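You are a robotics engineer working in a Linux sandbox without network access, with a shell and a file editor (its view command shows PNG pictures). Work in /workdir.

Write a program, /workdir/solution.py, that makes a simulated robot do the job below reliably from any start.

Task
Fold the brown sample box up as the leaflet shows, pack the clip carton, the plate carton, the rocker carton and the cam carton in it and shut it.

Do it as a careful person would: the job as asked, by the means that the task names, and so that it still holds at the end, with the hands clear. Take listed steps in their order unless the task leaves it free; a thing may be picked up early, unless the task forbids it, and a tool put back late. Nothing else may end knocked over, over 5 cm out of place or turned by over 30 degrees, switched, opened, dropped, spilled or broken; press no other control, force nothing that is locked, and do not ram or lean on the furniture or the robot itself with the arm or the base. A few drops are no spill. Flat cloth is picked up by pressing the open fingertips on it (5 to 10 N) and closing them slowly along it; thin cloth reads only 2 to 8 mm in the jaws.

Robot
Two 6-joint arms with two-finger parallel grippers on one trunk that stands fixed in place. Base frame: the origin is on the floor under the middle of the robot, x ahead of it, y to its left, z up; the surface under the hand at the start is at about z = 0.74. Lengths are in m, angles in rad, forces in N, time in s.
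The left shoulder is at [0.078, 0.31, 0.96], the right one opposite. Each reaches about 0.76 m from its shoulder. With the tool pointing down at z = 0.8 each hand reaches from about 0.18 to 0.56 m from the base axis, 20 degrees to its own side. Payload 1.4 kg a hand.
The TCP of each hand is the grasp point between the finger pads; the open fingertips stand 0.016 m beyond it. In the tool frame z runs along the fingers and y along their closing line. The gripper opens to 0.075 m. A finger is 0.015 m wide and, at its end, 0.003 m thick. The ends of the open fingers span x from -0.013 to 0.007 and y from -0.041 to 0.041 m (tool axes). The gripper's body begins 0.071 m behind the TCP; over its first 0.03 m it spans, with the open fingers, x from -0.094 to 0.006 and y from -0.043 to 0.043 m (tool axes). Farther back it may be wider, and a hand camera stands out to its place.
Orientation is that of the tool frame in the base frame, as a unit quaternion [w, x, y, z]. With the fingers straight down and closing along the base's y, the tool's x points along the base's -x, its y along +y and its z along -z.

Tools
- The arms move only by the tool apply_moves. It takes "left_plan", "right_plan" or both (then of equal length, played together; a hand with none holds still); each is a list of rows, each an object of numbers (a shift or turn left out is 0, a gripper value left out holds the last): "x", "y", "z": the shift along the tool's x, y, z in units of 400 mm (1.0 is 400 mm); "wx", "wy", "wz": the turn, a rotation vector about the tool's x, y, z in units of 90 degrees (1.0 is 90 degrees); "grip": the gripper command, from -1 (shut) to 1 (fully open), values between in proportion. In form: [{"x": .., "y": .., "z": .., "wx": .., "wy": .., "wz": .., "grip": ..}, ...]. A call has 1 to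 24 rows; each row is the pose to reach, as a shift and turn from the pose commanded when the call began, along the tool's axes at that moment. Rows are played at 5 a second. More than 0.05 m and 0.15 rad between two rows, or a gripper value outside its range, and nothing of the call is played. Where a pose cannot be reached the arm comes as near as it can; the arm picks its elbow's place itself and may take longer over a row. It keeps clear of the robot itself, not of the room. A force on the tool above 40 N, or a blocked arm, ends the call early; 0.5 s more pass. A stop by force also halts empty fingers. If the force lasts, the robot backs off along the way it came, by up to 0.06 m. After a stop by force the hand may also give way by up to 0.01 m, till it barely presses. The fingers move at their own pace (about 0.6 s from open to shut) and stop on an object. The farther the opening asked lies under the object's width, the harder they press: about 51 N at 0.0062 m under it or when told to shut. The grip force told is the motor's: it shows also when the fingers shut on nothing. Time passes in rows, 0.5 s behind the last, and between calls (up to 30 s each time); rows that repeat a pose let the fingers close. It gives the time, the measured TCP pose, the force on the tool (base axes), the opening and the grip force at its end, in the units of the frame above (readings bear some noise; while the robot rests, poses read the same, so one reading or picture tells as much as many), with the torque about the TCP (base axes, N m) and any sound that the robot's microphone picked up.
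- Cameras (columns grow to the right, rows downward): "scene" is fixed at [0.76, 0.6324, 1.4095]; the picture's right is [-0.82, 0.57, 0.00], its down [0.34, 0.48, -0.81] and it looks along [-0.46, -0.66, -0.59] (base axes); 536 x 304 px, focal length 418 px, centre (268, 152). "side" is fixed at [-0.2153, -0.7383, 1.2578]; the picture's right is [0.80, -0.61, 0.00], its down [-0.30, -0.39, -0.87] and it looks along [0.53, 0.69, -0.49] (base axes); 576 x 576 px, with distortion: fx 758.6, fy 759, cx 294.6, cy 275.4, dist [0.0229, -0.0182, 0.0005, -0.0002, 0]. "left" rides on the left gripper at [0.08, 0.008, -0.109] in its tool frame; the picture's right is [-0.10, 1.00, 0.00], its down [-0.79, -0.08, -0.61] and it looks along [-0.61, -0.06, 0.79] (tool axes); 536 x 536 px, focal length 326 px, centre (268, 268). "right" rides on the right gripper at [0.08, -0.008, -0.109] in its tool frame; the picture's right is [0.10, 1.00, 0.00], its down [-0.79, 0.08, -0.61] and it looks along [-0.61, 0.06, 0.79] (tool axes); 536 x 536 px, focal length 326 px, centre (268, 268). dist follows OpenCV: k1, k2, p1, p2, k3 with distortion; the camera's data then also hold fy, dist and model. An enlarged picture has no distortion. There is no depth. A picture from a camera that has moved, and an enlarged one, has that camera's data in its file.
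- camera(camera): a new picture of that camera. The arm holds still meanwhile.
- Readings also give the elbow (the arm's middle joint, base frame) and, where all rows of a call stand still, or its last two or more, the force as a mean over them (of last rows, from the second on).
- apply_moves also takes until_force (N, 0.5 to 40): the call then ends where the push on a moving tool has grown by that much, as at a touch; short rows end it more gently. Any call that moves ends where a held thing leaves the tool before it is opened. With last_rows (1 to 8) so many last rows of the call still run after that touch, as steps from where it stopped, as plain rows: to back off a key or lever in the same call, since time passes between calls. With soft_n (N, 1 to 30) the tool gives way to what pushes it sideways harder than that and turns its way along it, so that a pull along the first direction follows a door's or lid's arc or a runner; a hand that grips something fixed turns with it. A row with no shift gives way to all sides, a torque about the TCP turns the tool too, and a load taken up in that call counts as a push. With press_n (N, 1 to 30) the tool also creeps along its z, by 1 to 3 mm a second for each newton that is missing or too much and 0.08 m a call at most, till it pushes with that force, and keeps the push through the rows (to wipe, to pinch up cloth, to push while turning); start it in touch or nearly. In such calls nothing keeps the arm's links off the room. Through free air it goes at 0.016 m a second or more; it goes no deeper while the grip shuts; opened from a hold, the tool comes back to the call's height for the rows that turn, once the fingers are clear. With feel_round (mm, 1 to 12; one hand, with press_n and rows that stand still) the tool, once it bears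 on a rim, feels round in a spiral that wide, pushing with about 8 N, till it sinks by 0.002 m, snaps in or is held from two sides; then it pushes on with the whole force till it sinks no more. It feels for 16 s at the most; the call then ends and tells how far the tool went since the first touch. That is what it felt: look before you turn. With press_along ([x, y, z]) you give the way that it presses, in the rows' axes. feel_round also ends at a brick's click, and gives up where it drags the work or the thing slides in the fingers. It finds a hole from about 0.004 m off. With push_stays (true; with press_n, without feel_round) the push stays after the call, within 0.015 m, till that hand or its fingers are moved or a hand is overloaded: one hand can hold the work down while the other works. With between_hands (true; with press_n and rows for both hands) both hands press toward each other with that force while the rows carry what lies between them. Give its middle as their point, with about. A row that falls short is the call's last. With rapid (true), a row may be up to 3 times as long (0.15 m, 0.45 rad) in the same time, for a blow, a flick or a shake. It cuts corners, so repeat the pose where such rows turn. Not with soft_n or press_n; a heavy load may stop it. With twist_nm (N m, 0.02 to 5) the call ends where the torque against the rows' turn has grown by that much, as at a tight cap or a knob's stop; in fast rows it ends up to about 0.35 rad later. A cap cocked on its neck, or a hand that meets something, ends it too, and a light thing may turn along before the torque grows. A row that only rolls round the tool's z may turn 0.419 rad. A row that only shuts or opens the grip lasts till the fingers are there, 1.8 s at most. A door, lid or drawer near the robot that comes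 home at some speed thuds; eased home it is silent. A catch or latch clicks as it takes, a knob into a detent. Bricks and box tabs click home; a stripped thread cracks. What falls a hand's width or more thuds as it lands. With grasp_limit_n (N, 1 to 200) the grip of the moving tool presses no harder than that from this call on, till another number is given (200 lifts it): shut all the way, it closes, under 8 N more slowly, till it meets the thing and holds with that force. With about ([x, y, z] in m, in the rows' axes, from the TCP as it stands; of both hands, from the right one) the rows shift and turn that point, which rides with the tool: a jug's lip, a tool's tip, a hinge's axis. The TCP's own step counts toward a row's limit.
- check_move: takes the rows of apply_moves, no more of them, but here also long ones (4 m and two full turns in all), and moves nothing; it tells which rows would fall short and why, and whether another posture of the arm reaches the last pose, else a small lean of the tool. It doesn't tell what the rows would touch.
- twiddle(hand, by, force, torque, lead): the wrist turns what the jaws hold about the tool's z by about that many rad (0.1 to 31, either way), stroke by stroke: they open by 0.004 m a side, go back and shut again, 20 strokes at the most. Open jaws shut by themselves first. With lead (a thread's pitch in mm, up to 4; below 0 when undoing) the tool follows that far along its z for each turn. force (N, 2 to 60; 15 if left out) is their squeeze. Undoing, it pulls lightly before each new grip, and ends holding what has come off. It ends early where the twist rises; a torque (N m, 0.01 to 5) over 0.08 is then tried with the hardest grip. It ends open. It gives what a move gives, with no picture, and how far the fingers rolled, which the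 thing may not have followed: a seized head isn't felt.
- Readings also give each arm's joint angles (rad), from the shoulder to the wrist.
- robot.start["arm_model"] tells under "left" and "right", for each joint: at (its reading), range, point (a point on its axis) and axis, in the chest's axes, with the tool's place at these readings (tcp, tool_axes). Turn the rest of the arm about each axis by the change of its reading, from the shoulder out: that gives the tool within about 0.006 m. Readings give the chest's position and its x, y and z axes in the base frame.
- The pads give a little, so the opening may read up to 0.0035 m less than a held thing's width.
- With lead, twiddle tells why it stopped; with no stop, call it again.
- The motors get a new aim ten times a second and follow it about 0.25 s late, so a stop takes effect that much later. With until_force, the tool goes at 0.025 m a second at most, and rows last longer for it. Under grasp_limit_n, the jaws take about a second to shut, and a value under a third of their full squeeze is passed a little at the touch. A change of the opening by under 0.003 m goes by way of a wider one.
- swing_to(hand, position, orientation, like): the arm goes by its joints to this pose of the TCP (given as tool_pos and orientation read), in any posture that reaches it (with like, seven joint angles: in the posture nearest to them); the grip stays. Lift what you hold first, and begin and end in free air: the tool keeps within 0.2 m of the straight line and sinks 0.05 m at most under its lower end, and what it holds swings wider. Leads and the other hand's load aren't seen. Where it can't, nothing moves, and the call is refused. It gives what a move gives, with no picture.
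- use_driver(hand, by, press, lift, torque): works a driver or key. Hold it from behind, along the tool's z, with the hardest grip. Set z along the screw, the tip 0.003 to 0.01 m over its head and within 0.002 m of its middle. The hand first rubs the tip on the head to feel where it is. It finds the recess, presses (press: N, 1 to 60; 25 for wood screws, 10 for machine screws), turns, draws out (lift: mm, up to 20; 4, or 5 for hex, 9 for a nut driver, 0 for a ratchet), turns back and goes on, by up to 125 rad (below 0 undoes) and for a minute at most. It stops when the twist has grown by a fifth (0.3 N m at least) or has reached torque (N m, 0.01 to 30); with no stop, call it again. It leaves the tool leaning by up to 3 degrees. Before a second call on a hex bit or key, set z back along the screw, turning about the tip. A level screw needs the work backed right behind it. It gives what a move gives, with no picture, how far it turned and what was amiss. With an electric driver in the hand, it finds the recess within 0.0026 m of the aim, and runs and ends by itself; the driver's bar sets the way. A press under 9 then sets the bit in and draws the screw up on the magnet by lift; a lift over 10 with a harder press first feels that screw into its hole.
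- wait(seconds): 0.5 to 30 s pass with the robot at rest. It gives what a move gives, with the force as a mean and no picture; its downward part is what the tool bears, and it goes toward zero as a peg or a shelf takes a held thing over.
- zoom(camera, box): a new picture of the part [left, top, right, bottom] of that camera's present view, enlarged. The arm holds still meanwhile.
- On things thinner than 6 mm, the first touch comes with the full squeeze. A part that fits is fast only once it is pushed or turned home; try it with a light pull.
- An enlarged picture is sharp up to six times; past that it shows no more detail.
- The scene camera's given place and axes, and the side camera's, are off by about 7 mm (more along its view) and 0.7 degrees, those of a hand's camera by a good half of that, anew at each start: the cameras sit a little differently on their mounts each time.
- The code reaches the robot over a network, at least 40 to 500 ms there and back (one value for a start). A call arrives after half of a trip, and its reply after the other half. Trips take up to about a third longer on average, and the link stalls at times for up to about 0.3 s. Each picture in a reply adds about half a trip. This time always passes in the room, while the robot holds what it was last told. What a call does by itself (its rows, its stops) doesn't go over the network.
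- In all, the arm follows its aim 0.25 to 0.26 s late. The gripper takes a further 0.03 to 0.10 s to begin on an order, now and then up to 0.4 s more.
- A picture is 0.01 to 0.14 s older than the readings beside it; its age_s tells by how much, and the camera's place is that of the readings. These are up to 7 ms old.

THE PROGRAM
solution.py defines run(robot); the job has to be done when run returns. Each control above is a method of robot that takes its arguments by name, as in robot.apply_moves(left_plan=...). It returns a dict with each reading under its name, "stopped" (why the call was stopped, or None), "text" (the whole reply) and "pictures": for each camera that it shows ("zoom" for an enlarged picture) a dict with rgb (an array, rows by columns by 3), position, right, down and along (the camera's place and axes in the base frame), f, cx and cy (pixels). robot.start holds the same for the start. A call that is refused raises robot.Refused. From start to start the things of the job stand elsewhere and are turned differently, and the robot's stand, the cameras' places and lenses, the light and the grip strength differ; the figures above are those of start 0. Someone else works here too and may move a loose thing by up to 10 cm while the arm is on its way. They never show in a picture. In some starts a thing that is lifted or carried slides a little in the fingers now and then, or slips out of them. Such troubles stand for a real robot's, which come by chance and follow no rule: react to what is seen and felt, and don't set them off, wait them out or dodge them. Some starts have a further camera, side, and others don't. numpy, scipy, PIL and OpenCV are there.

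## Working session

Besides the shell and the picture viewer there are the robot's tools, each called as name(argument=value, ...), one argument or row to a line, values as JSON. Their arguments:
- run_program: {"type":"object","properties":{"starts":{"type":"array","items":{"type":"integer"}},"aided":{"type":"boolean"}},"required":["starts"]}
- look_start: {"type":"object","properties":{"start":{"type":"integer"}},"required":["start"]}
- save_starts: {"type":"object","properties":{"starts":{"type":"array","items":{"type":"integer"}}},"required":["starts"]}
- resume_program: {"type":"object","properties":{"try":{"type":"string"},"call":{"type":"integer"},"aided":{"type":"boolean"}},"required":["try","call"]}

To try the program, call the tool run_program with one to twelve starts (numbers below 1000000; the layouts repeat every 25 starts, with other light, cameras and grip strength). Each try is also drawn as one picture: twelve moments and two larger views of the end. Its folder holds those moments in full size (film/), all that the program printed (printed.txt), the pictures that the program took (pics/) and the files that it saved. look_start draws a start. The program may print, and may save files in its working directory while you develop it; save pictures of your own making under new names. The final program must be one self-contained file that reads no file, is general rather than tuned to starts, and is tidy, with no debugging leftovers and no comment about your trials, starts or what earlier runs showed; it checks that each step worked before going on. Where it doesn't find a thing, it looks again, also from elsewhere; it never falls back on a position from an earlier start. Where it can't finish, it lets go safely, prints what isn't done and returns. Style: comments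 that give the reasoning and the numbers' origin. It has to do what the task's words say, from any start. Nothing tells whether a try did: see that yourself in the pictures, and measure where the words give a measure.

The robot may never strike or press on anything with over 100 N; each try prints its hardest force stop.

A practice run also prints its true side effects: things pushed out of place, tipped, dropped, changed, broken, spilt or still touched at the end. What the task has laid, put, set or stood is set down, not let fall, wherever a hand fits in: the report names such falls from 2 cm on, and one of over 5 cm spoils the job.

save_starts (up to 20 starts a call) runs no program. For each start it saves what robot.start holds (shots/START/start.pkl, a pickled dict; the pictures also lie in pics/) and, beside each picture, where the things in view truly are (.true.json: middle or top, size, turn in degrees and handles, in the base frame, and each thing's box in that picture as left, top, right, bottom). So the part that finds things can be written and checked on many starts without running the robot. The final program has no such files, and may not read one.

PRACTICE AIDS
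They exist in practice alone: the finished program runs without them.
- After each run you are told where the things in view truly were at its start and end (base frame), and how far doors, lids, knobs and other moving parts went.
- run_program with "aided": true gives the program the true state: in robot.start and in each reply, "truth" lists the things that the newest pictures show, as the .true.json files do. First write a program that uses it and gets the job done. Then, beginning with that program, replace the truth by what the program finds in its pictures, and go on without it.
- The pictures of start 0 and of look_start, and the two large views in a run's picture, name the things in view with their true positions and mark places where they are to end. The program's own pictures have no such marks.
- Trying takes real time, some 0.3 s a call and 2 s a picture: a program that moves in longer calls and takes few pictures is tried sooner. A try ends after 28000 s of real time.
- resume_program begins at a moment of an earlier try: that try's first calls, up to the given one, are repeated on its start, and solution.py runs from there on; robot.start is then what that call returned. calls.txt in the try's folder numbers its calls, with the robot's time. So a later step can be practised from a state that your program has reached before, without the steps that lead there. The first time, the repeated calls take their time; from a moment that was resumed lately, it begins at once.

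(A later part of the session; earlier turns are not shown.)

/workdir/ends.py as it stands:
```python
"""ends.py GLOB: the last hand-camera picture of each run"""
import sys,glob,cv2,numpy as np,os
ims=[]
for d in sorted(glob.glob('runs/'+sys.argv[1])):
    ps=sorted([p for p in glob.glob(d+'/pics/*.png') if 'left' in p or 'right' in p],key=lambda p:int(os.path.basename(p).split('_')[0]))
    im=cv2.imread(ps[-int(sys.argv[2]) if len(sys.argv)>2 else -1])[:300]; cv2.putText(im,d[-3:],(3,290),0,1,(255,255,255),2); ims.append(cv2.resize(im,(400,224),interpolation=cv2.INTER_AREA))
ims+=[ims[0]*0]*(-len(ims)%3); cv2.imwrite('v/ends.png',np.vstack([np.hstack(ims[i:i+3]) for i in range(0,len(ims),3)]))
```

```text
start 320: the program ran to its end; ended at 1774 s after 1047 calls; force stops 2, the hardest at 40 N; side effects: none; picture: runs/102_start320/film.png
truly, at the start (base frame, m): brown sample box middle [0.289, -0.036, 0.741], turned 135.0 degrees; clip carton middle [0.666, 0.061, 0.75], turned -11.0 degrees; brown sample box inside top [0.288, -0.037, 0.743], turned 135.0 degrees; plate carton middle [0.533, 0.108, 0.75], turned -151.0 degrees; rocker carton middle [0.631, 0.185, 0.75], turned 161.0 degrees; cam carton middle [0.449, 0.168, 0.75], turned 164.0 degrees; brown sample box left side middle [0.359, -0.106, 0.741], turned to 0.0 degrees (shut 90.0, open 0.0); brown sample box left back ear middle [0.289, -0.175, 0.741], turned to 0.0 degrees (shut 90.0, open 0.0); brown sample box back wall middle [0.219, -0.106, 0.741], turned to -0.0 degrees (shut 90.0, open 0.0); brown sample box left front ear middle [0.431, -0.034, 0.741], turned to -0.0 degrees (shut 90.0, open 0.0); brown sample box front wall middle [0.36, 0.035, 0.741], turned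 to -0.0 degrees (shut 90.0, open 0.0); brown sample box wall top middle [0.378, 0.053, 0.741], turned to -0.0 degrees (shut 90.0, open 0.0); brown sample box right side middle [0.219, 0.035, 0.741], turned to -0.0 degrees (shut 90.0, open 0.0); brown sample box right front ear middle [0.292, 0.106, 0.741], turned to -0.0 degrees (shut 90.0, open 0.0); brown sample box right back ear middle [0.15, -0.035, 0.741], turned to 0.0 degrees (shut 90.0, open 0.0); brown sample box left lid wing middle [0.213, -0.237, 0.741], turned to 0.0 degrees (shut 90.0, open 0.0)
truly, at the end (base frame, m): brown sample box middle [0.38, 0.071, 0.741], turned -172.0 degrees; clip carton middle [0.352, 0.032, 0.753], turned 8.0 degrees; brown sample box inside top [0.38, 0.07, 0.743], turned -172.0 degrees; plate carton middle [0.403, 0.096, 0.753], turned -172.0 degrees; rocker carton middle [0.414, 0.043, 0.753], turned -174.0 degrees; cam carton middle [0.347, 0.095, 0.753], turned -172.0 degrees; leaflet middle [0.55, -0.266, 0.873], turned -139.0 degrees; brown sample box wall top middle [0.37, 0.144, 0.786], turned to 92.2 degrees (shut 90.0, open 0.0); brown sample box front wall middle [0.369, 0.147, 0.764], turned to 89.4 degrees (shut 90.0, open 0.0); brown sample box right front ear middle [0.322, 0.138, 0.764], turned to 89.6 degrees (shut 90.0, open 0.0); brown sample box inner wall middle [0.37, 0.141, 0.764], turned to 87.4 degrees (shut 90.0, open 0.0); brown sample box left front ear middle [0.417, 0.151, 0.764], turned to 89.6 degrees (shut 90.0, open 0.0); brown sample box lid flap middle [0.371, 0.136, 0.763], turned to 84.2 degrees (shut 90.0, open 0.0); brown sample box lid middle [0.381, 0.064, 0.784], turned to 94.8 degrees (shut 90.0, open 0.0); brown sample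 box right side middle [0.304, 0.061, 0.764], turned to 89.6 degrees (shut 90.0, open 0.0); brown sample box right lid wing middle [0.309, 0.057, 0.767], turned to 90.3 degrees (shut 90.0, open 0.0)
truly, parts that move: brown sample box left side turns from 90 (shut) to 0 (open) degrees: 0 at the start, 0 to 103.7 on the way, 90.1 at the end; brown sample box left back ear turns from 90 (shut) to 0 (open) degrees: 0 at the start, -1.2 to 172 on the way, 89.4 at the end; brown sample box back wall turns from 90 (shut) to 0 (open) degrees: -0 at the start, -0.4 to 87.4 on the way, 87.4 at the end; brown sample box left front ear turns from 90 (shut) to 0 (open) degrees: -0 at the start, -1.2 to 164 on the way, 89.6 at the end; brown sample box front wall turns from 90 (shut) to 0 (open) degrees: -0 at the start, -0.1 to 93.6 on the way, 89.4 at the end; brown sample box wall top turns from 90 (shut) to 0 (open) degrees: -0 at the start, -0.1 to 97.5 on the way, 92.2 at the end; brown sample box right side turns from 90 (shut) to 0 (open) degrees: -0 at the start, -0 to 114.8 on the way, 89.6 at the end; brown sample box right front ear turns from 90 (shut) to 0 (open) degrees: -0 at the start, -2.1 to 165.7 on the way, 89.6 at the end
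Setback at the right lid wing: stopped in row 3 (right hand): the force on the tool passed its limit at 40 N (the readings are from after the stop); the commanded pose is now the measured one
Setback at the left lid wing: stopped in row 2 (right hand): the force on the tool passed its limit at 40 N (the readings are from after the stop); the commanded pose is now the measured one
The box is folded, packed and shut.

start 321: the program ran to its end; ended at 1618 s after 1035 calls; force stops 2, the hardest at 40 N; side effects: none; picture: runs/102_start321/film.png
truly, at the start (base frame, m): brown sample box middle [0.385, -0.226, 0.741], turned -164.0 degrees; clip carton middle [0.357, 0.204, 0.75], turned 143.0 degrees; brown sample box inside top [0.386, -0.227, 0.743], turned -164.0 degrees; plate carton middle [0.367, 0.078, 0.75], turned 55.0 degrees; rocker carton middle [0.68, 0.02, 0.75], turned -153.0 degrees; cam carton middle [0.472, 0.021, 0.75], turned 135.0 degrees; brown sample box right side middle [0.29, -0.253, 0.741], turned to 0.0 degrees (shut 90.0, open 0.0); brown sample box front wall middle [0.358, -0.13, 0.741], turned to -0.0 degrees (shut 90.0, open 0.0); brown sample box back wall middle [0.413, -0.321, 0.741], turned to -0.0 degrees (shut 90.0, open 0.0); brown sample box right back ear middle [0.317, -0.348, 0.741], turned to 0.0 degrees (shut 90.0, open 0.0); brown sample box right front ear middle [0.262, -0.155, 0.741], turned to -0.0 degrees (shut 90.0, open 0.0); brown sample box wall top middle [0.351, -0.105, 0.741], turned to 0.0 degrees (shut 90.0, open 0.0); brown sample box left side middle [0.48, -0.198, 0.741], turned to 0.0 degrees (shut 90.0, open 0.0); brown sample box inner wall middle [0.344, -0.081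, 0.741], turned to 0.0 degrees (shut 90.0, open 0.0); brown sample box left back ear middle [0.507, -0.293, 0.741], turned to 0.0 degrees (shut 90.0, open 0.0); brown sample box left front ear middle [0.452, -0.101, 0.741], turned to -0.0 degrees (shut 90.0, open 0.0)
truly, at the end (base frame, m): brown sample box middle [0.333, -0.172, 0.741], turned -164.0 degrees; clip carton middle [0.369, -0.198, 0.753], turned -164.0 degrees; brown sample box inside top [0.333, -0.174, 0.743], turned -164.0 degrees; plate carton middle [0.297, -0.161, 0.753], turned -164.0 degrees; rocker carton middle [0.308, -0.215, 0.753], turned -163.0 degrees; cam carton middle [0.355, -0.143, 0.753], turned -164.0 degrees; cap nut middle [0.365, 0.35, 0.748], turned -90.0 degrees; brown sample box right back ear middle [0.304, -0.257, 0.764], turned to 90.1 degrees (shut 90.0, open 0.0); brown sample box back wall middle [0.354, -0.247, 0.764], turned to 87.8 degrees (shut 90.0, open 0.0); dimmer knob middle [0.43, 0.35, 0.747], turned -90.0 degrees; lamp lens middle [0.43, 0.41, 0.746], turned -90.0 degrees; brown sample box left back ear middle [0.402, -0.228, 0.764], turned to 90.1 degrees (shut 90.0, open 0.0); brown sample box lid middle [0.335, -0.179, 0.785], turned to 93.4 degrees (shut 90.0, open 0.0); brown sample box right lid wing middle [0.265, -0.197, 0.768], turned to 90.8 degrees (shut 90.0, open 0.0); brown sample box right side middle [0.259, -0.194, 0.764], turned to 89.3 degrees (shut 90.0, open 0.0); rocker middle [0.505, 0.359, 0.747], turned -94.0 degrees
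truly, parts that move: brown sample box right side turns from 90 (shut) to 0 (open) degrees: 0 at the start, 0 to 115.3 on the way, 89.3 at the end; brown sample box front wall turns from 90 (shut) to 0 (open) degrees: -0 at the start, -0.2 to 92 on the way, 89.3 at the end; brown sample box back wall turns from 90 (shut) to 0 (open) degrees: -0 at the start, -0.5 to 87.8 on the way, 87.8 at the end; brown sample box right back ear turns from 90 (shut) to 0 (open) degrees: 0 at the start, 0 to 169.9 on the way, 90.1 at the end; brown sample box right front ear turns from 90 (shut) to 0 (open) degrees: -0 at the start, -0 to 161.8 on the way, 89.6 at the end; brown sample box wall top turns from 90 (shut) to 0 (open) degrees: 0 at the start, 0 to 91.2 on the way, 89.8 at the end; brown sample box left side turns from 90 (shut) to 0 (open) degrees: 0 at the start, 0 to 111.4 on the way, 89.3 at the end; brown sample box inner wall turns from 90 (shut) to 0 (open) degrees: 0 at the start, 0 to 122.9 on the way, 89.3 at the end
Setback at the plate carton: the plate carton is not in the jaws
Setback at the box: stopped in row 15 (left hand): the force on the tool passed its limit at 40 N (the readings are from after the stop); the commanded pose is now the measured one
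Setback at the left lid wing: stopped in row 2 (right hand): the force on the tool passed its limit at 40 N (the readings are from after the stop); the commanded pose is now the measured one
The box is folded, packed and shut.

start 322: the program ran to its end; ended at 1726 s after 1104 calls; force stops 1, the hardest at 40 N; side effects: none; picture: runs/102_start322/film.png
truly, at the start (base frame, m): brown sample box middle [0.259, -0.196, 0.741], turned 143.0 degrees; clip carton middle [0.58, 0.009, 0.75], turned 39.0 degrees; brown sample box inside top [0.258, -0.197, 0.743], turned 143.0 degrees; plate carton middle [0.534, 0.145, 0.75], turned 163.0 degrees; rocker carton middle [0.461, 0.028, 0.75], turned -7.0 degrees; cam carton middle [0.389, 0.122, 0.75], turned 11.0 degrees; leaflet middle [0.476, -0.288, 0.873], turned -131.0 degrees; brown sample box left side middle [0.339, -0.255, 0.741], turned to 0.0 degrees (shut 90.0, open 0.0); brown sample box left front ear middle [0.399, -0.173, 0.741], turned to -0.0 degrees (shut 90.0, open 0.0); brown sample box front wall middle [0.318, -0.116, 0.741], turned to -0.0 degrees (shut 90.0, open 0.0); brown sample box wall top middle [0.334, -0.095, 0.741], turned to -0.0 degrees (shut 90.0, open 0.0); brown sample box inner wall middle [0.349, -0.075, 0.741], turned to 0.0 degrees (shut 90.0, open 0.0); brown sample box left back ear middle [0.28, -0.334, 0.741], turned to 0.0 degrees (shut 90.0, open 0.0); brown sample box back wall middle [0.2, -0.275, 0.741], turned to -0.0 degrees (shut 90.0, open 0.0); brown sample box right side middle [0.18, -0.137, 0.741], turned to 0.0 degrees (shut 90.0, open 0.0); brown sample box right front ear middle [0.24, -0.055, 0.741], turned to -0.0 degrees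 (shut 90.0, open 0.0)
truly, at the end (base frame, m): brown sample box middle [0.358, 0.0, 0.741], turned 177.0 degrees; clip carton middle [0.328, -0.029, 0.753], turned 177.0 degrees; brown sample box inside top [0.358, -0.002, 0.743], turned 177.0 degrees; plate carton middle [0.394, -0.033, 0.753], turned 177.0 degrees; rocker carton middle [0.327, 0.025, 0.753], turned -3.0 degrees; cam carton middle [0.395, 0.026, 0.753], turned -1.0 degrees; leaflet middle [0.478, -0.29, 0.873], turned -131.0 degrees; brown sample box wall top middle [0.362, 0.074, 0.786], turned to 91.6 degrees (shut 90.0, open 0.0); cap nut middle [0.576, 0.272, 0.748], turned -135.0 degrees; brown sample box back wall middle [0.354, -0.077, 0.764], turned to 87.3 degrees (shut 90.0, open 0.0); brown sample box right front ear middle [0.314, 0.076, 0.764], turned to 89.6 degrees (shut 90.0, open 0.0); brown sample box right back ear middle [0.303, -0.071, 0.764], turned to 89.4 degrees (shut 90.0, open 0.0); brown sample box front wall middle [0.363, 0.077, 0.764], turned to 89.3 degrees (shut 90.0, open 0.0); brown sample box left back ear middle [0.406, -0.076, 0.764], turned to 89.4 degrees (shut 90.0, open 0.0); brown sample box inner wall middle [0.362, 0.07, 0.764], turned to 87.5 degrees (shut 90.0, open 0.0); brown sample box lid flap middle [0.362, 0.065, 0.764], turned to 85.2 degrees (shut 90.0, open 0.0)
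truly, parts that move: brown sample box left side turns from 90 (shut) to 0 (open) degrees: 0 at the start, 0 to 114.4 on the way, 89.5 at the end; brown sample box left front ear turns from 90 (shut) to 0 (open) degrees: -0 at the start, -0 to 161.5 on the way, 89.6 at the end; brown sample box front wall turns from 90 (shut) to 0 (open) degrees: -0 at the start, -0.1 to 93.5 on the way, 89.3 at the end; brown sample box wall top turns from 90 (shut) to 0 (open) degrees: -0 at the start, -0.1 to 97.3 on the way, 91.6 at the end; brown sample box inner wall turns from 90 (shut) to 0 (open) degrees: 0 at the start, -0.9 to 106.2 on the way, 87.5 at the end; brown sample box left back ear turns from 90 (shut) to 0 (open) degrees: 0 at the start, 0 to 172 on the way, 89.4 at the end; brown sample box back wall turns from 90 (shut) to 0 (open) degrees: -0 at the start, -0.3 to 87.3 on the way, 87.3 at the end; brown sample box right side turns from 90 (shut) to 0 (open) degrees: 0 at the start, 0 to 120.9 on the way, 89.5 at the end
Setback at the right side: stopped in row 17 (right hand): the force on the tool passed its limit at 40 N (the readings are from after the stop); the commanded pose is now the measured one
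The box is folded, packed and shut.

start 323: the program ran to its end; ended at 1393 s after 907 calls; force stops 0; side effects: none; picture: runs/102_start323/film.png
truly, at the start (base frame, m): brown sample box middle [0.364, -0.167, 0.741], turned 155.0 degrees; clip carton middle [0.591, 0.183, 0.75], turned -170.0 degrees; brown sample box inside top [0.363, -0.169, 0.743], turned 155.0 degrees; plate carton middle [0.33, 0.151, 0.75], turned -35.0 degrees; rocker carton middle [0.426, 0.077, 0.75], turned 82.0 degrees; cam carton middle [0.351, 0.243, 0.75], turned -81.0 degrees; cap nut middle [0.315, 0.46, 0.748], turned -90.0 degrees; brown sample box right side middle [0.274, -0.125, 0.741], turned to 0.0 degrees (shut 90.0, open 0.0); brown sample box right front ear middle [0.318, -0.033, 0.741], turned to -0.0 degrees (shut 90.0, open 0.0); lamp lens middle [0.38, 0.46, 0.746], turned -90.0 degrees; brown sample box front wall middle [0.406, -0.077, 0.741], turned to -0.0 degrees (shut 90.0, open 0.0); module grid middle [0.32, 0.63, 0.744], turned -89.0 degrees; brown sample box wall top middle [0.418, -0.054, 0.741], turned to -0.0 degrees (shut 90.0, open 0.0); cap nut middle [0.315, 0.4, 0.748], turned -90.0 degrees; brown sample box inner wall middle [0.428, -0.031, 0.741], turned to 0.0 degrees (shut 90.0, open 0.0); dimmer knob middle [0.38, 0.4, 0.747], turned -90.0 degrees
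truly, at the end (base frame, m): brown sample box middle [0.331, -0.166, 0.741], turned -171.0 degrees; clip carton middle [0.31, -0.212, 0.753], turned -170.0 degrees; brown sample box inside top [0.331, -0.168, 0.743], turned -171.0 degrees; plate carton middle [0.362, -0.136, 0.753], turned -171.0 degrees; rocker carton middle [0.3, -0.145, 0.753], turned 9.0 degrees; cam carton middle [0.365, -0.201, 0.753], turned -171.0 degrees; cap nut middle [0.315, 0.4, 0.748], turned -90.0 degrees; dimmer knob middle [0.38, 0.4, 0.747], turned -90.0 degrees; brown sample box right back ear middle [0.292, -0.246, 0.764], turned to 89.4 degrees (shut 90.0, open 0.0); brown sample box back wall middle [0.343, -0.243, 0.764], turned to 87.6 degrees (shut 90.0, open 0.0); cap nut middle [0.315, 0.46, 0.748], turned -90.0 degrees; lamp lens middle [0.38, 0.46, 0.746], turned -90.0 degrees; brown sample box left back ear middle [0.393, -0.231, 0.764], turned to 89.4 degrees (shut 90.0, open 0.0); rocker middle [0.455, 0.353, 0.747], turned -84.0 degrees; rocker middle [0.455, 0.409, 0.747], turned -94.0 degrees; brown sample box lid middle [0.332, -0.173, 0.785], turned to 93.2 degrees (shut 90.0, open 0.0)
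truly, parts that move: brown sample box right side turns from 90 (shut) to 0 (open) degrees: 0 at the start, 0 to 108.9 on the way, 89.3 at the end; brown sample box right front ear turns from 90 (shut) to 0 (open) degrees: -0 at the start, -3.2 to 165.1 on the way, 89.6 at the end; brown sample box front wall turns from 90 (shut) to 0 (open) degrees: -0 at the start, -0.2 to 92 on the way, 89.3 at the end; brown sample box wall top turns from 90 (shut) to 0 (open) degrees: -0 at the start, -0.1 to 90 on the way, 88.6 at the end; brown sample box inner wall turns from 90 (shut) to 0 (open) degrees: 0 at the start, 0 to 121.4 on the way, 90.5 at the end; brown sample box right back ear turns from 90 (shut) to 0 (open) degrees: 0 at the start, -3.4 to 172 on the way, 89.4 at the end; brown sample box back wall turns from 90 (shut) to 0 (open) degrees: -0 at the start, -0.2 to 87.6 on the way, 87.6 at the end; brown sample box left side turns from 90 (shut) to 0 (open) degrees: -0 at the start, -0 to 112.4 on the way, 89.3 at the end
Setback at the front wall: the fingers did not get to their place (over)
Setback at the clip carton: the clip carton is not in the jaws
The box is folded, packed and shut.
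```

```bash
cd /workdir && cp solution.py old/solution_v16_plain.py && python3 ends.py '102*' && ls runs/102_start318 && ls runs/102_start318/pics | wc -l && ls runs/102_start318/film
```

```text
calls.txt
film
film.png
pics
printed.txt
solution.py
428
00_0s.png
01_46s.png
02_95s.png
03_183s.png
04_287s.png
05_458s.png
06_667s.png
07_822s.png
08_1014s.png
09_1318s.png
10_1622s.png
11_1903s.png
```

View /workdir/v/ends.png

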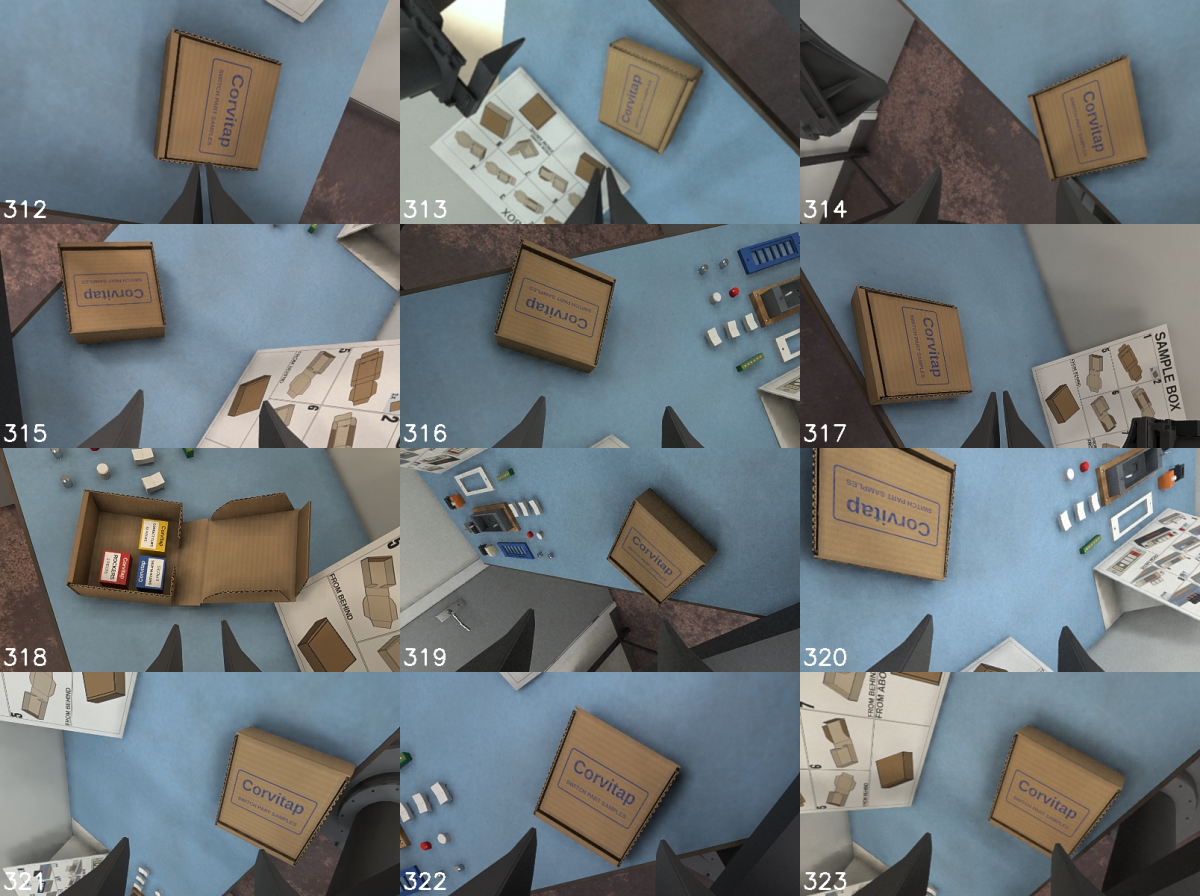

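View /workdir/runs/102_start318/film.png

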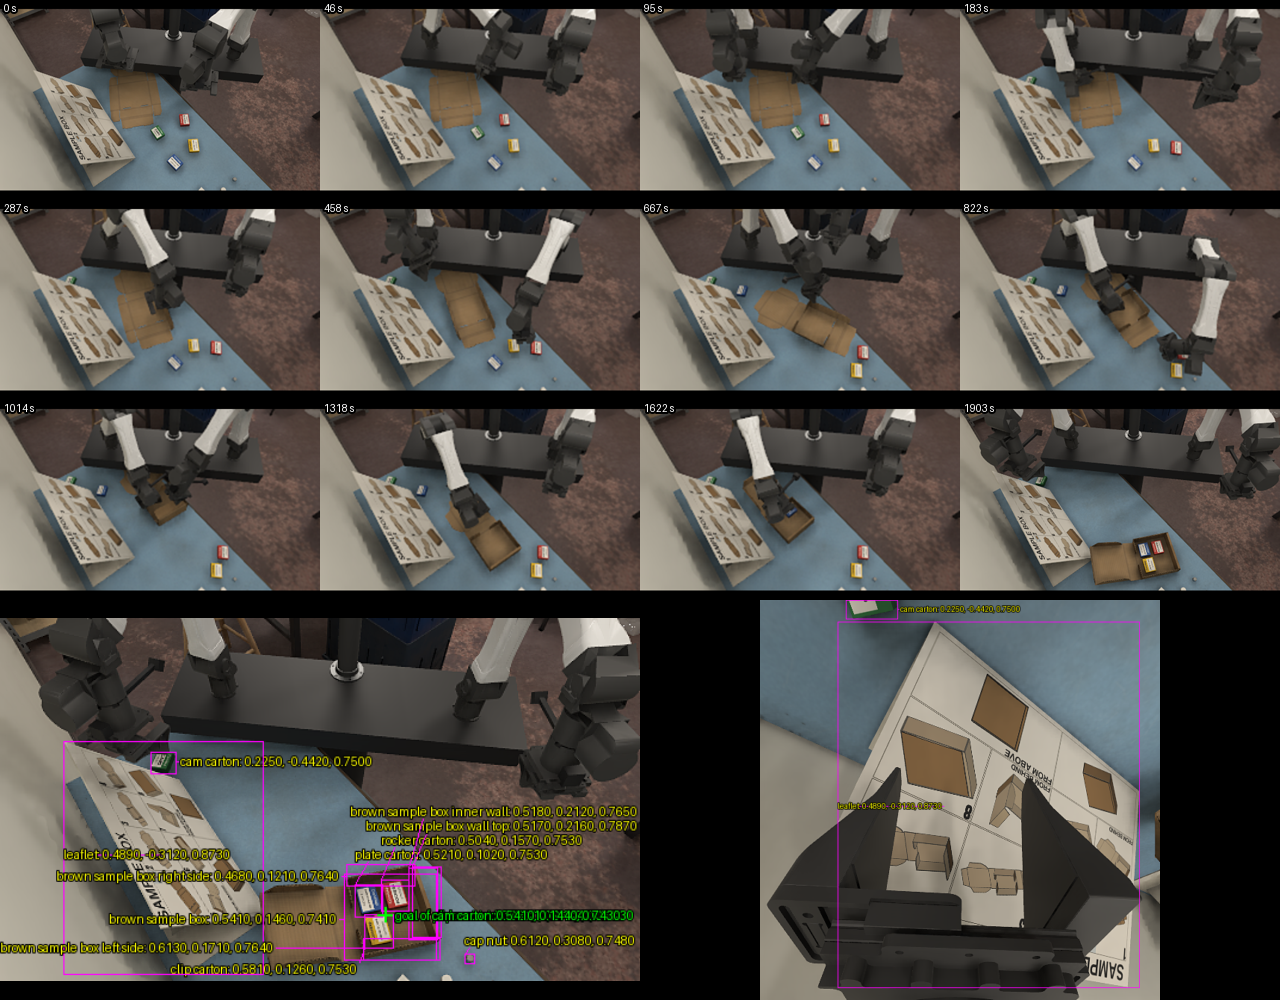

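```bash
cd /workdir && cat src/70_job.py
```

```text
# ---------------------------------------------------------------- doing a step

class Mover:
    """Takes the arms through free air."""

    def __init__(self, robot):
        self.rig, self.scene = Rig(robot), Scene()
        self.arms = self.rig.arms
        self.planner = Planner(self.arms, self.scene)

    def swing(self, side, *goals):
        """Take an arm to the first of these postures that it has a clear way to."""
        route = next(filter(None, (self.planner.route(side, goal) for goal in goals)), None)
        if route is None:
            raise Setback(f"no clear way for the {side} arm")
        for q in route:
            self.rig.swing(side, q)

    def make_room(self, side, needed):
        """Take an arm aside if it is near these balls of the other one."""
        if between(self.arms[side].balls[None], needed)[0] < 0.04:
            rests = self.planner.rests(side)
            room = np.minimum(between(balls(side, rests, FULL_GAP), needed) - 0.03,
                              self.planner.free_room(side, rests, FULL_GAP))
            self.swing(side, *rests[np.argsort(-np.minimum(room, 0.03), kind="stable")[:3]])

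    def sweep_of(self, side, frames, keys):
        """The balls of an arm on its way to these keys and at them."""
        q = joints_for(side, np.array([self.arms[side].pose] + [frame @ k.T for frame in frames for k in keys]))
        return balls(side, np.vstack([np.linspace(q[0], q[1], 5)[1:], q[2:]]), FULL_GAP)

    def approach(self, side, frame, first):
        if first.grip < self.arms[side].grip:
            self.rig.set_grip(side, first.grip)
        self.swing(side, self.arms[side].aim(frame, first))
        self.rig.set_grip(side, first.grip)

    def let_go(self, working=None):
        """After a stop: set a carton down, take the force off, open the jaws and lift the low hands and the working one clear."""
        def gently(arm, T, gap, **options):
            with contextlib.suppress(Setback):
                self.rig.play({arm.side: [(T, gap)]}, 12, **options)

        for arm in self.arms.values():
            if arm.holds_carton:
                gently(arm, pose(p=Z * (TABLE + CARTON[2] * MM - arm.pose[2, 3])) @ arm.command, 0, until_force=8)
        heights = {arm: max(TABLE + 0.125, arm.pose[2, 3] + 0.06) for arm in sorted(self.arms.values(), key=lambda arm: -arm.gap)
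                   if arm.pose[2, 3] < TABLE + (0.21 if arm.side == working else 0.1)}
        for arm in heights:
            gently(arm, arm.reading, arm.grip)
        # One arm may bar the other's way up, so each gets several turns.
        for arm, gap in [(arm, FULL_GAP if arm.gap > 6 else 12) for arm in heights] * 3:
            if arm.pose[2, 3] < heights[arm] - 0.025:
                gently(arm, arm.command, gap)
                gently(arm, pose(p=Z * (heights[arm] - arm.pose[2, 3])) @ arm.command, gap)
        for side in SIDES:
            with contextlib.suppress(Setback):
                self.make_room(side, self.arms[OTHER[side]].balls)


class Hands:
    """Both hands at work on one step."""

    FRICTION = 0.45  # of card on this table

    def __init__(self, mover, eyes, step, plan):
        self.mover, self.rig, self.eyes, self.step, self.plan = mover, mover.rig, eyes, step, plan
        self.frame, self.side, self.helper, self.pressing = mover.scene.box, plan.side, OTHER[plan.side], {}
        self.earlier_clicks, self.begun = self.rig.clicks, False

    @property
    def clicked(self):
        return self.rig.clicks > self.earlier_clicks

    @property
    def carton(self):
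        return inv(self.frame) @ self.mover.scene.cartons[self.step.name]

    def perform(self):
        """Do the step. False if a close look has shown that it must be planned anew."""
        side, way = (self.helper, self.plan.helps[0]) if self.plan.helps else (self.side, self.plan.way)
        self.mover.make_room(OTHER[side], self.mover.sweep_of(side, self.frame @ self.step.moves, [k for _, k in outline_of(way)]))
        self.arrive(side, way)
        if self.step.name not in CARTON_COLOURS:
            self.eyes.box_from(self.eyes.picture(side))
        elif not self.eyes.confirm(side, self.step.name):
            return False
        if self.plan.helps:
            self.put_down(side, way)
            self.arrive(self.side, self.plan.way)
        self.begun = True
        self.step.run(self)
        if self.pressing:
            self.mover.make_room(self.side, self.sweep(self.helper, self.pressing[self.helper], "above"))
            self.let_up()
        return True

    def sweep(self, side, way, *phases):
        return self.mover.sweep_of(side, [self.frame], [k for phase, k in outline_of(way) if phase in phases or not phases])

    def arrive(self, side, way):
        self.mover.approach(side, self.frame, way.phases["above"][0])

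    def go(self, phase, pace=25, **options):
        self.rig.go(self.frame, {self.side: self.plan.way.phases[phase]}, pace, **options)

    def revise(self):
        """Make the keys anew, after the step has changed its numbers."""
        self.plan = self.plan._replace(way=self.step.way(*self.plan.way.style)._replace(style=self.plan.way.style))

    def swing(self, phase):
        self.mover.swing(self.side, self.rig.arms[self.side].aim(self.frame, self.plan.way.phases[phase][-1]))

    def expect_gap(self, least, most=FULL_GAP):
        if not least <= self.rig.arms[self.side].gap <= most:
            raise Setback(f"the {self.step.name} is not in the jaws")

    def miss(self, phase, helping=False):
        """By how much (mm) the working hand, or the helping one, misses the last key of a phase."""
        side, way = (self.helper, self.pressing[self.helper]) if helping else (self.side, self.plan.way)
        k = way.phases[phase][-1]
        return (apply(inv(self.frame) @ self.rig.arms[side].pose, k.at) - apply(k.T, k.at)) / MM

    def expect_at(self, phase, within, helping=False):
        if np.linalg.norm(self.miss(phase, helping)) > within:
            raise Setback(f"the fingers did not get to their place ({phase})")

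    def make_up_for(self, phase):
        """From here on, lead the hand sideways by as much as it trails now."""
        self.frame = self.frame @ pose(p=-np.clip(self.miss(phase), -6, 6) * (MM, MM, 0))

    def put_down(self, side, way):
        self.pressing[side], (above,), (down,) = way, *way.phases.values()
        if down.grip < above.grip:
            self.rig.go(self.frame, {side: [above._replace(T=down.T)]}, 15)
            self.rig.go(self.frame, {side: [raised(down, 0)] * 3}, 6, grasp_limit_n=30)
        else:
            self.rig.go(self.frame, {side: [raised(down, 10)]})
        self.rig.go(self.frame, {side: [raised(down, 0), down._replace(force=down.force / 4), down]}, 6)

    def press(self, which):
        """The helping hand takes up one of its parts."""
        self.let_up()
        self.arrive(self.helper, self.plan.helps[which])
        self.put_down(self.helper, self.plan.helps[which])

    def bear_down(self, side, force):
        """A hand goes on from where it is until it pushes down with this force. If the robot stops it first, that is as good."""
        arm = self.rig.arms[side]
        lead = wind_up(side, arm.q, -np.clip(force - arm.force[2], 0, 14) * Z, arm.reading[:3, 3])
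        with contextlib.suppress(Setback):
            self.rig.play({side: [(chain(side, joints_for(side, arm.command) + lead)[2], arm.grip)] * 2}, 7)

    def let_up(self):
        keys = {side: [raised(down, 0), *[above._replace(T=down.T)] * 4, above]
                for side, way in self.pressing.items() for (above,), (down,) in [way.phases.values()]}
        self.pressing = {}
        if keys:
            self.rig.go(self.frame, keys, 15)

    def dismiss(self, *phases):
        """The helping hand lets go and gets out of the way of these phases."""
        self.let_up()
        self.mover.make_room(self.helper, self.sweep(self.side, self.plan.way, *phases))

    def drag(self):
        self.put_down(self.side, self.plan.way)
        self.take_along({side: way.phases["down"][0] for side, way in self.pressing.items()})
        self.let_up()

    def take_along(self, downs):
        """Keep to these keys while their frame makes the step's move.

        The soft arms trail by centimetres, so they are led by the friction to expect and then by what is still missing.
        """
        def reached(side):
            return apply(inv(self.frame) @ self.rig.arms[side].pose, downs[side].at)

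        def along(side, part):
            k = downs[side]
            pull = -self.FRICTION * k.force[2] * unit(goals[side] - starts[side])
            return k._replace(T=pose(p=leads[side]) @ blend(np.eye(4), move, part) @ k.T, force=k.force + pull)

        move, starts = self.step.moves[-1], {side: reached(side) for side in downs}
        goals, leads = {side: apply(move, start) for side, start in starts.items()}, dict.fromkeys(downs, np.zeros(3))
        for parts in (np.linspace(0, 1, 5), [1], [1], [1]):
            self.rig.go(self.frame, {side: [along(side, part) for part in parts] for side in downs}, 8)
            missing = {side: (goals[side] - reached(side)) * (1, 1, 0) for side in downs}
            slipped_off = reached(self.side)[2] < starts[self.side][2] - 0.012
            if slipped_off or not 0.003 < max(map(np.linalg.norm, missing.values())) < 0.05:
                break
            leads = {side: leads[side] + missing[side] for side in downs}
        self.frame = self.frame @ pose(p=-np.mean(list(missing.values()), 0)) @ move
        self.rig.go(self.frame, {side: [k] for side, k in downs.items()}, 10)


# ---------------------------------------------------------------- where to put things

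def effort(box, place):
    """How far it is from one place of the box to another, with a turn counted as the way of the blank's ends."""
    return np.dot(apart(box, place), (1, 0.2))


class Layout:
    """Finds places on the table for the box and the cartons."""

    BOX_PLACES = np.array([on_table(*place) for place in itertools.product(
        np.arange(0.26, 0.61, 0.02), np.arange(-0.3, 0.25, 0.03), range(-70, 31, 10))])[::2]
    CARTON_SPOTS = np.array([(x, y, TABLE) for x in np.arange(0.24, 0.68, 0.015) for y in np.arange(-0.5, 0.5, 0.015)])

    def __init__(self, planner):
        self.planner, self.scene = planner, planner.scene
        self.barred = []  # places that the box would not go to, or had to leave
        self.failures = []  # the names of the steps that have failed since the last one that was done

    def is_stuck(self, name):
        """Whether the jaws keep failing on a carton, so that it has to be got at in another way."""
        return self.failures.count(name) >= 3

    def free_places(self):
        """The places at which the box would lie on the table and clear of all that is to stay as it is."""
        def placed(points):
            return points @ np.swapaxes(boxes[:, :3, :3], 1, 2) + boxes[:, None, :3, 3]

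        boxes = np.array([box for box in self.BOX_PLACES if all(effort(box, place) > 0.025 for place in self.barred)])
        ground, rim = self.scene.ground, placed(rim_points(np.eye(4), self.scene.folds)[::4])
        to_robot = np.minimum(block_distance(rim, *BEAM), np.hypot(rim[..., 0], rim[..., 1]) - COLUMN_RADIUS)
        clear = np.minimum(ground.distance(rim), to_robot).min(1) > 0.008
        return boxes[clear & (ground.on_table(placed(np.outer((0.06, 0, -0.13), Y))) > (0.03, 0.05, 0.02)).all(1)]

    def place_for(self, steps):
        """A place for the box at which the first of these steps can be done, and as many as may be after it."""
        def merit(place, room_of):
            total, ease = 0, 1
            for step in steps:
                ease = min(ease, np.interp(room_of(step, place), (0, ROOM_NEEDED, 2 * ROOM_NEEDED, ROOM_WANTED), (0, 0.08, 0.8, 1)))
                total += ease
                if ease < 0.1:
                    break
            return total / (1 + effort(self.scene.box, place))

        def alone(step, place):
            rated = [self.planner.rate(step.choice, side, step, place, [step.folds], step.keeps_off) for side in SIDES]
            return max([-1, *rated[0].room, *rated[1].room])

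        # Planning the helping hand is slow, so it is left for the places that the working hand likes.
        steps = steps[:1] + list({step.name: step for step in steps[1:]}.values())
        places = self.free_places()
        hopes, merits = np.array([merit(place, alone) for place in places]), np.zeros(len(places))
        for i in np.argsort(-hopes):
            if hopes[i] <= 1.1 * merits.max() or np.count_nonzero(merits > 0.7) > 20:
                break
            merits[i] = merit(places[i], lambda step, place: self.planner.plan(step, place).room)
        if not merits.any():
            raise Setback(f"the {steps[0].name} is out of reach wherever the box lies")
        return places[merits.argmax()]

    def planned(self, steps):
        """Those of some steps that can be done, with their plans; the tight ones last."""
        tight = []
        for step in steps:
            plan = self.planner.plan(step, self.scene.box)
            if plan.room > ROOM_NEEDED:
                yield step, plan
            elif plan.room > 0:
                tight.append((step, plan))
        yield from tight

    def slides_toward(self, goal):
        """Slides with their plans that take the box to a goal, or only a part of the way."""
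        folds, move = self.scene.folds, inv(self.scene.box) @ goal
        kinds = [Shift] * bool(max(folds["left side"], folds["right side"]) > Shift.STANDING) + [Slide] * (not is_locked(folds))
        return self.planned(kind(folds, blend(np.eye(4), move, part)) for kind in kinds for part in (1, 0.7, 0.5, 0.35, 0.2))

    def zone(self, step, plan, box):
        """Centres and radii of balls that fill the space which a step takes up just above the table."""
        parts = [(plan.side, plan.way)] + [(OTHER[plan.side], way) for way in plan.helps]
        keys = [(side, stacked([k for _, k in outline_of(way)])) for side, way in parts]
        centres = np.vstack([balls(side, joints_for(side, box @ move @ k.T), k.gap) for side, k in keys for move in step.moves])
        centres, radii = centres.reshape(-1, 3), np.tile(RADII, len(centres))
        if step.name == "box":
            rim = np.vstack([rim_points(box @ blend(*step.moves, part), step.folds)[::3] for part in np.linspace(0.25, 1, 4)])
            centres, radii = np.vstack([centres, rim]), np.r_[radii, np.full(len(rim), 0.008)]
        low = centres[:, 2] - radii < TABLE + 0.03
        return centres[low], radii[low]

    def moves_of(self, name, merit_of):
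        """Steps with their plans that take a carton to free spots on the table, the best spots first."""
        scene, spots = self.scene, self.CARTON_SPOTS
        source, others = scene.cartons[name], [(9, 9, 9)] + [T[:3, 3] for other, T in scene.cartons.items() if other != name]
        here, to_box = inv(scene.box) @ source, distance_to(footprint(scene.panels))

        def grip_room(carton):
            return self.planner.plan(Carry(scene.folds, name, carton, carton), scene.box).room

        def room(points):
            return np.minimum.reduce([scene.ground.on_table(points), scene.ground.clearance(points),
                                      sample(to_box, cells_of(points)), cdist(points, others).min(1) - 0.035])

        def reach(points):
            return np.min([np.linalg.norm((points - base)[..., :2], axis=-1) for base in ARM_BASE.values()], 0)

        spots = spots[room(spots) > 0.045]
        awkward = np.maximum(abs(reach(spots) - 0.35) - 0.1, 0) + 0.1 * np.linalg.norm(spots - source[:3, 3], axis=1)
        merits = merit_of(spots) + np.minimum(room(spots), 0.07) - awkward
        spots = [spots[i] for i in np.argsort(-merits) if np.isfinite(merits[i])]
        spots = spots[:30:3] + spots[30::1 + len(spots) // 30]
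        targets = (inv(scene.box) @ on_table(*spot[:2], yaw) for spot in spots for yaw in (0, -45, 45))
        carries = (Carry(scene.folds, name, here, target) for target in targets if grip_room(target) > 2 * ROOM_NEEDED)
        drags = (Drag(scene.folds, name, here, apply(inv(scene.box), spot), scene.box)
                 for spot in sorted(spots, key=lambda spot: np.linalg.norm(spot - source[:3, 3]) + 3 * max(reach(spot), 0.48))
                 if reach(spot) < reach(source[:3, 3]) - 0.03 and room(np.linspace(source[:3, 3], spot, 12)[3:]).min() > 0.025)
        return self.planned(itertools.chain(() if self.is_stuck(name) or grip_room(here) < 0 else carries, drags))

    def cleared(self, step, plan):
        """A step with its plan, or first a move for a carton that is in its way; None if there is no room for that."""
        def merit_of(spots):
            room = (cdist(spots[:, :2], centres[:, :2]) - radii).min(1)
            return np.where(room > 0.04, np.minimum(room, 0.12), -np.inf)

        centres, radii = self.zone(step, plan, self.scene.box)
        blocking = [name for name, carton in self.scene.cartons.items()
                    if name not in self.scene.packed and carton_distance(centres, radii, carton).min(initial=1) < 0.003]
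        return next((move for name in blocking for move in self.moves_of(name, merit_of)), None) if blocking else (step, plan)

    def box_move(self, suits):
        """The first move toward a near place for the box that suits."""
        places = sorted(self.free_places(), key=lambda place: effort(self.scene.box, place))[10::8]
        return next(filter(None, (self.cleared(*slide) for place in filter(suits, places) for slide in self.slides_toward(place))), None)

    def away_from(self, names, by):
        """The first move toward a place at which the box is this much farther from some cartons."""
        def distance(place):
            return cdist(rim_points(place, self.scene.folds), [self.scene.cartons[name][:3, 3] for name in names]).min()

        return self.box_move(lambda place: distance(place) > distance(self.scene.box) + by) if names else None

    def tidying(self, name):
        """A move for a packed carton that is in the way of the lid or of the cartons to come, if there is one."""
        folds, carton, slot = self.scene.folds, self.scene.packed[name], self.scene.slots[name]
        corners = apply(carton, CARTON_CORNERS) / MM
        steps = [Nudge(folds, name, carton, wall) for wall, most in PACKING_SPACE.items() if (corners @ PANELS[wall].out).max() > most]
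        astray = abs(wrap(place_of(carton)[2], 180)) > 15 or (abs(carton - slot)[:2, 3] > SLOT_PLAY).any()
        if astray and (steps or len(self.scene.packed) < len(SLOTS)) or corners[:, 2].max() > WALL:
            steps.append(Carry(folds, name, carton, slot))
        if carton[2, 2] < 0.5:
            steps.insert(0, Topple(folds, name, carton, slot))
        return next(self.planned(steps), None)

    def packing(self):
        """The next move toward having all the cartons in the box."""
        scene, packed, slots = self.scene, self.scene.packed, self.scene.free_slots

        def stowing(name, source, box=scene.box):
            steps = [Carry(scene.folds, name, inv(box) @ source, slot) for slot in slots]
            return min(((step, self.planner.plan(step, box)) for step in steps), key=lambda move: move[1].cost)

        def nearness(spots):
            return -np.linalg.norm(spots - scene.box[:3, 3], axis=-1) / 2

        loose = sorted(scene.cartons.keys() - packed.keys(), key=lambda name: -nearness(scene.cartons[name][:3, 3]))
        if not loose:
            raise Setback("not found: " + ", ".join(scene.missing))
        for least in (ROOM_NEEDED, 0):
            for name in loose:
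                step, plan = stowing(name, scene.cartons[name])
                if plan.room > least and not self.is_stuck(name):
                    return step, plan
            for name in loose:
                for step, plan in itertools.islice(self.moves_of(name, nearness), 25):
                    if isinstance(step, Drag) or stowing(name, scene.box @ step.target)[1].room > 2 * ROOM_NEEDED:
                        return step, plan
        # Else the box is moved to where the carton can be put in, or at last out of the way that it has to be drawn along.
        for least in (2 * ROOM_NEEDED, ROOM_NEEDED / 2):
            if move := self.box_move(lambda place: stowing(loose[0], scene.cartons[loose[0]], place)[1].room > least):
                return move
        if move := self.away_from(loose[:1], 0.08):
            return move
        raise Setback("out of reach: " + ", ".join(loose))


# ---------------------------------------------------------------- the job

class Job:
    MOST_STEPS, MOST_SETBACKS = 130, 6  # about 55 steps are usual

    def __init__(self, robot):
        self.mover = Mover(robot)
        self.scene, self.planner = self.mover.scene, self.mover.planner
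        self.eyes, self.layout = Eyes(self.mover), Layout(self.planner)
        self.place, self.slack, self.tidied, self.has_bearings = None, dict(FLAT), [], False

    def options(self, steps):
        """Ways to get on with the first of these steps: on the spot, or after sliding the box."""
        here = self.planner.plan(steps[0], self.scene.box)
        if here.room > ROOM_NEEDED:
            yield steps[0], here
        if self.place is None or self.planner.plan(steps[0], self.place).room < ROOM_NEEDED:
            self.place = self.layout.place_for(steps)
        if effort(self.scene.box, self.place) > 0.01 or here.room < 0:
            yield from self.layout.slides_toward(self.place)
        if here.room > 0:
            yield steps[0], here

    def choose(self, steps):
        if isinstance(steps[0], Shut):
            for name in self.scene.packed:
                if self.tidied.count(name) < 3 and (move := self.layout.tidying(name)):
                    self.tidied.append(name)
                    return move
            for name in self.scene.missing:
                self.eyes.search_for(name)
            if len(self.scene.packed) < len(CARTON_COLOURS):
                return self.layout.packing()
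        for step, plan in self.options(steps):
            if move := self.layout.cleared(step, plan):
                return move
        # A carton that is in the way may lie too close to the box for the fingers to get round it.
        if move := self.layout.away_from(self.scene.cartons.keys() - self.scene.packed.keys(), 0.03):
            self.bar(self.scene.box)
            return move
        raise Setback(f"there is no room to work on the {steps[0].name}")

    def bar(self, place):
        self.layout.barred.append(place)
        self.place = None

    def attempt(self, step, plan):
        """Do a step, and see what has come of it."""
        scene, before, hands, done = self.scene, self.scene.box, Hands(self.mover, self.eyes, step, plan), False
        self.layout.failures.append(step.name)
        try:
            if not hands.perform():
                return
            done, self.layout.failures = True, []
        except Setback as setback:
            print(f"Setback at the {step.name}: {setback}")
            self.mover.let_go(plan.side if hands.begun else None)
        guesses = []
        if step.name in scene.cartons:
            places = [scene.cartons[step.name], scene.box @ step.target]
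            scene.cartons[step.name] = places[done]
            self.eyes.look_at_carton(step.name, places[not done], blend(*places, 0.5))
        elif hands.begun:
            guesses.append(numbers_of(scene.box, scene.folds))
            scene.folds.update(step.result)
            scene.move_box(scene.box @ step.moves[-1])
            if step.sprung:
                # Until a look tells better, the arms keep clear of where the card would have sprung to.
                guesses.append(numbers_of(scene.box, scene.folds))
                scene.folds.update(step.sprung)
        if step.name in PANELS and not self.eyes.alarmed:
            self.slack[step.name] = min(self.slack[step.name] + 1.5 * step.final, 9)
        if not self.eyes.alarmed and (not done or isinstance(step, (Ear, Roll, Shut))):
            self.planner.tried.append((step.name, plan.side, plan.way.style))
        if step.name not in CARTON_COLOURS or step.name in scene.packed or not done:
            self.eyes.look_at_box(guesses, list(step.result) if hands.begun else [])
        if step.name not in CARTON_COLOURS or len(scene.packed) == len(SLOTS) or not done:
            self.eyes.look_inside()
        if step.name not in PANELS:
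            # The noise of a look must not reopen a fold that has passed.
            scene.folds.update({name: angle for name, angle in step.folds.items() if abs(angle - scene.folds[name]) < 3})
        if step.name == "box" and done and effort(before, scene.box) < effort(*step.moves) / 4:
            self.bar(before @ step.moves[-1])

    def work(self):
        self.layout.failures = []
        if self.has_bearings:
            self.eyes.look_at_box([], loose(self.scene.folds))
        else:
            self.eyes.get_bearings()
            self.has_bearings = True
        for _ in range(self.MOST_STEPS):
            if steps := agenda(self.scene.folds, self.slack):
                self.attempt(*self.choose(steps))

    def finish(self):
        """Take the hands away, and tell what is left undone."""
        self.mover.let_go()
        for side in SIDES:
            with contextlib.suppress(Setback):
                self.mover.swing(side, self.planner.rests(side)[4])
        left = [f"the {name} is not packed" for name in CARTON_COLOURS if name not in self.scene.packed]
        left += dict.fromkeys(f"the {step.name} is not folded home" for step in agenda(self.scene.folds, self.slack))
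        print("Not done: " + "; ".join(left) if left else "The box is folded, packed and shut.")


def run(robot):
    job = Job(robot)
    try:
        for _ in range(Job.MOST_SETBACKS):
            try:
                job.work()
                break
            except Setback as setback:
                print(f"Setback: {setback}")
                job.mover.let_go()
    finally:
        job.finish()
```

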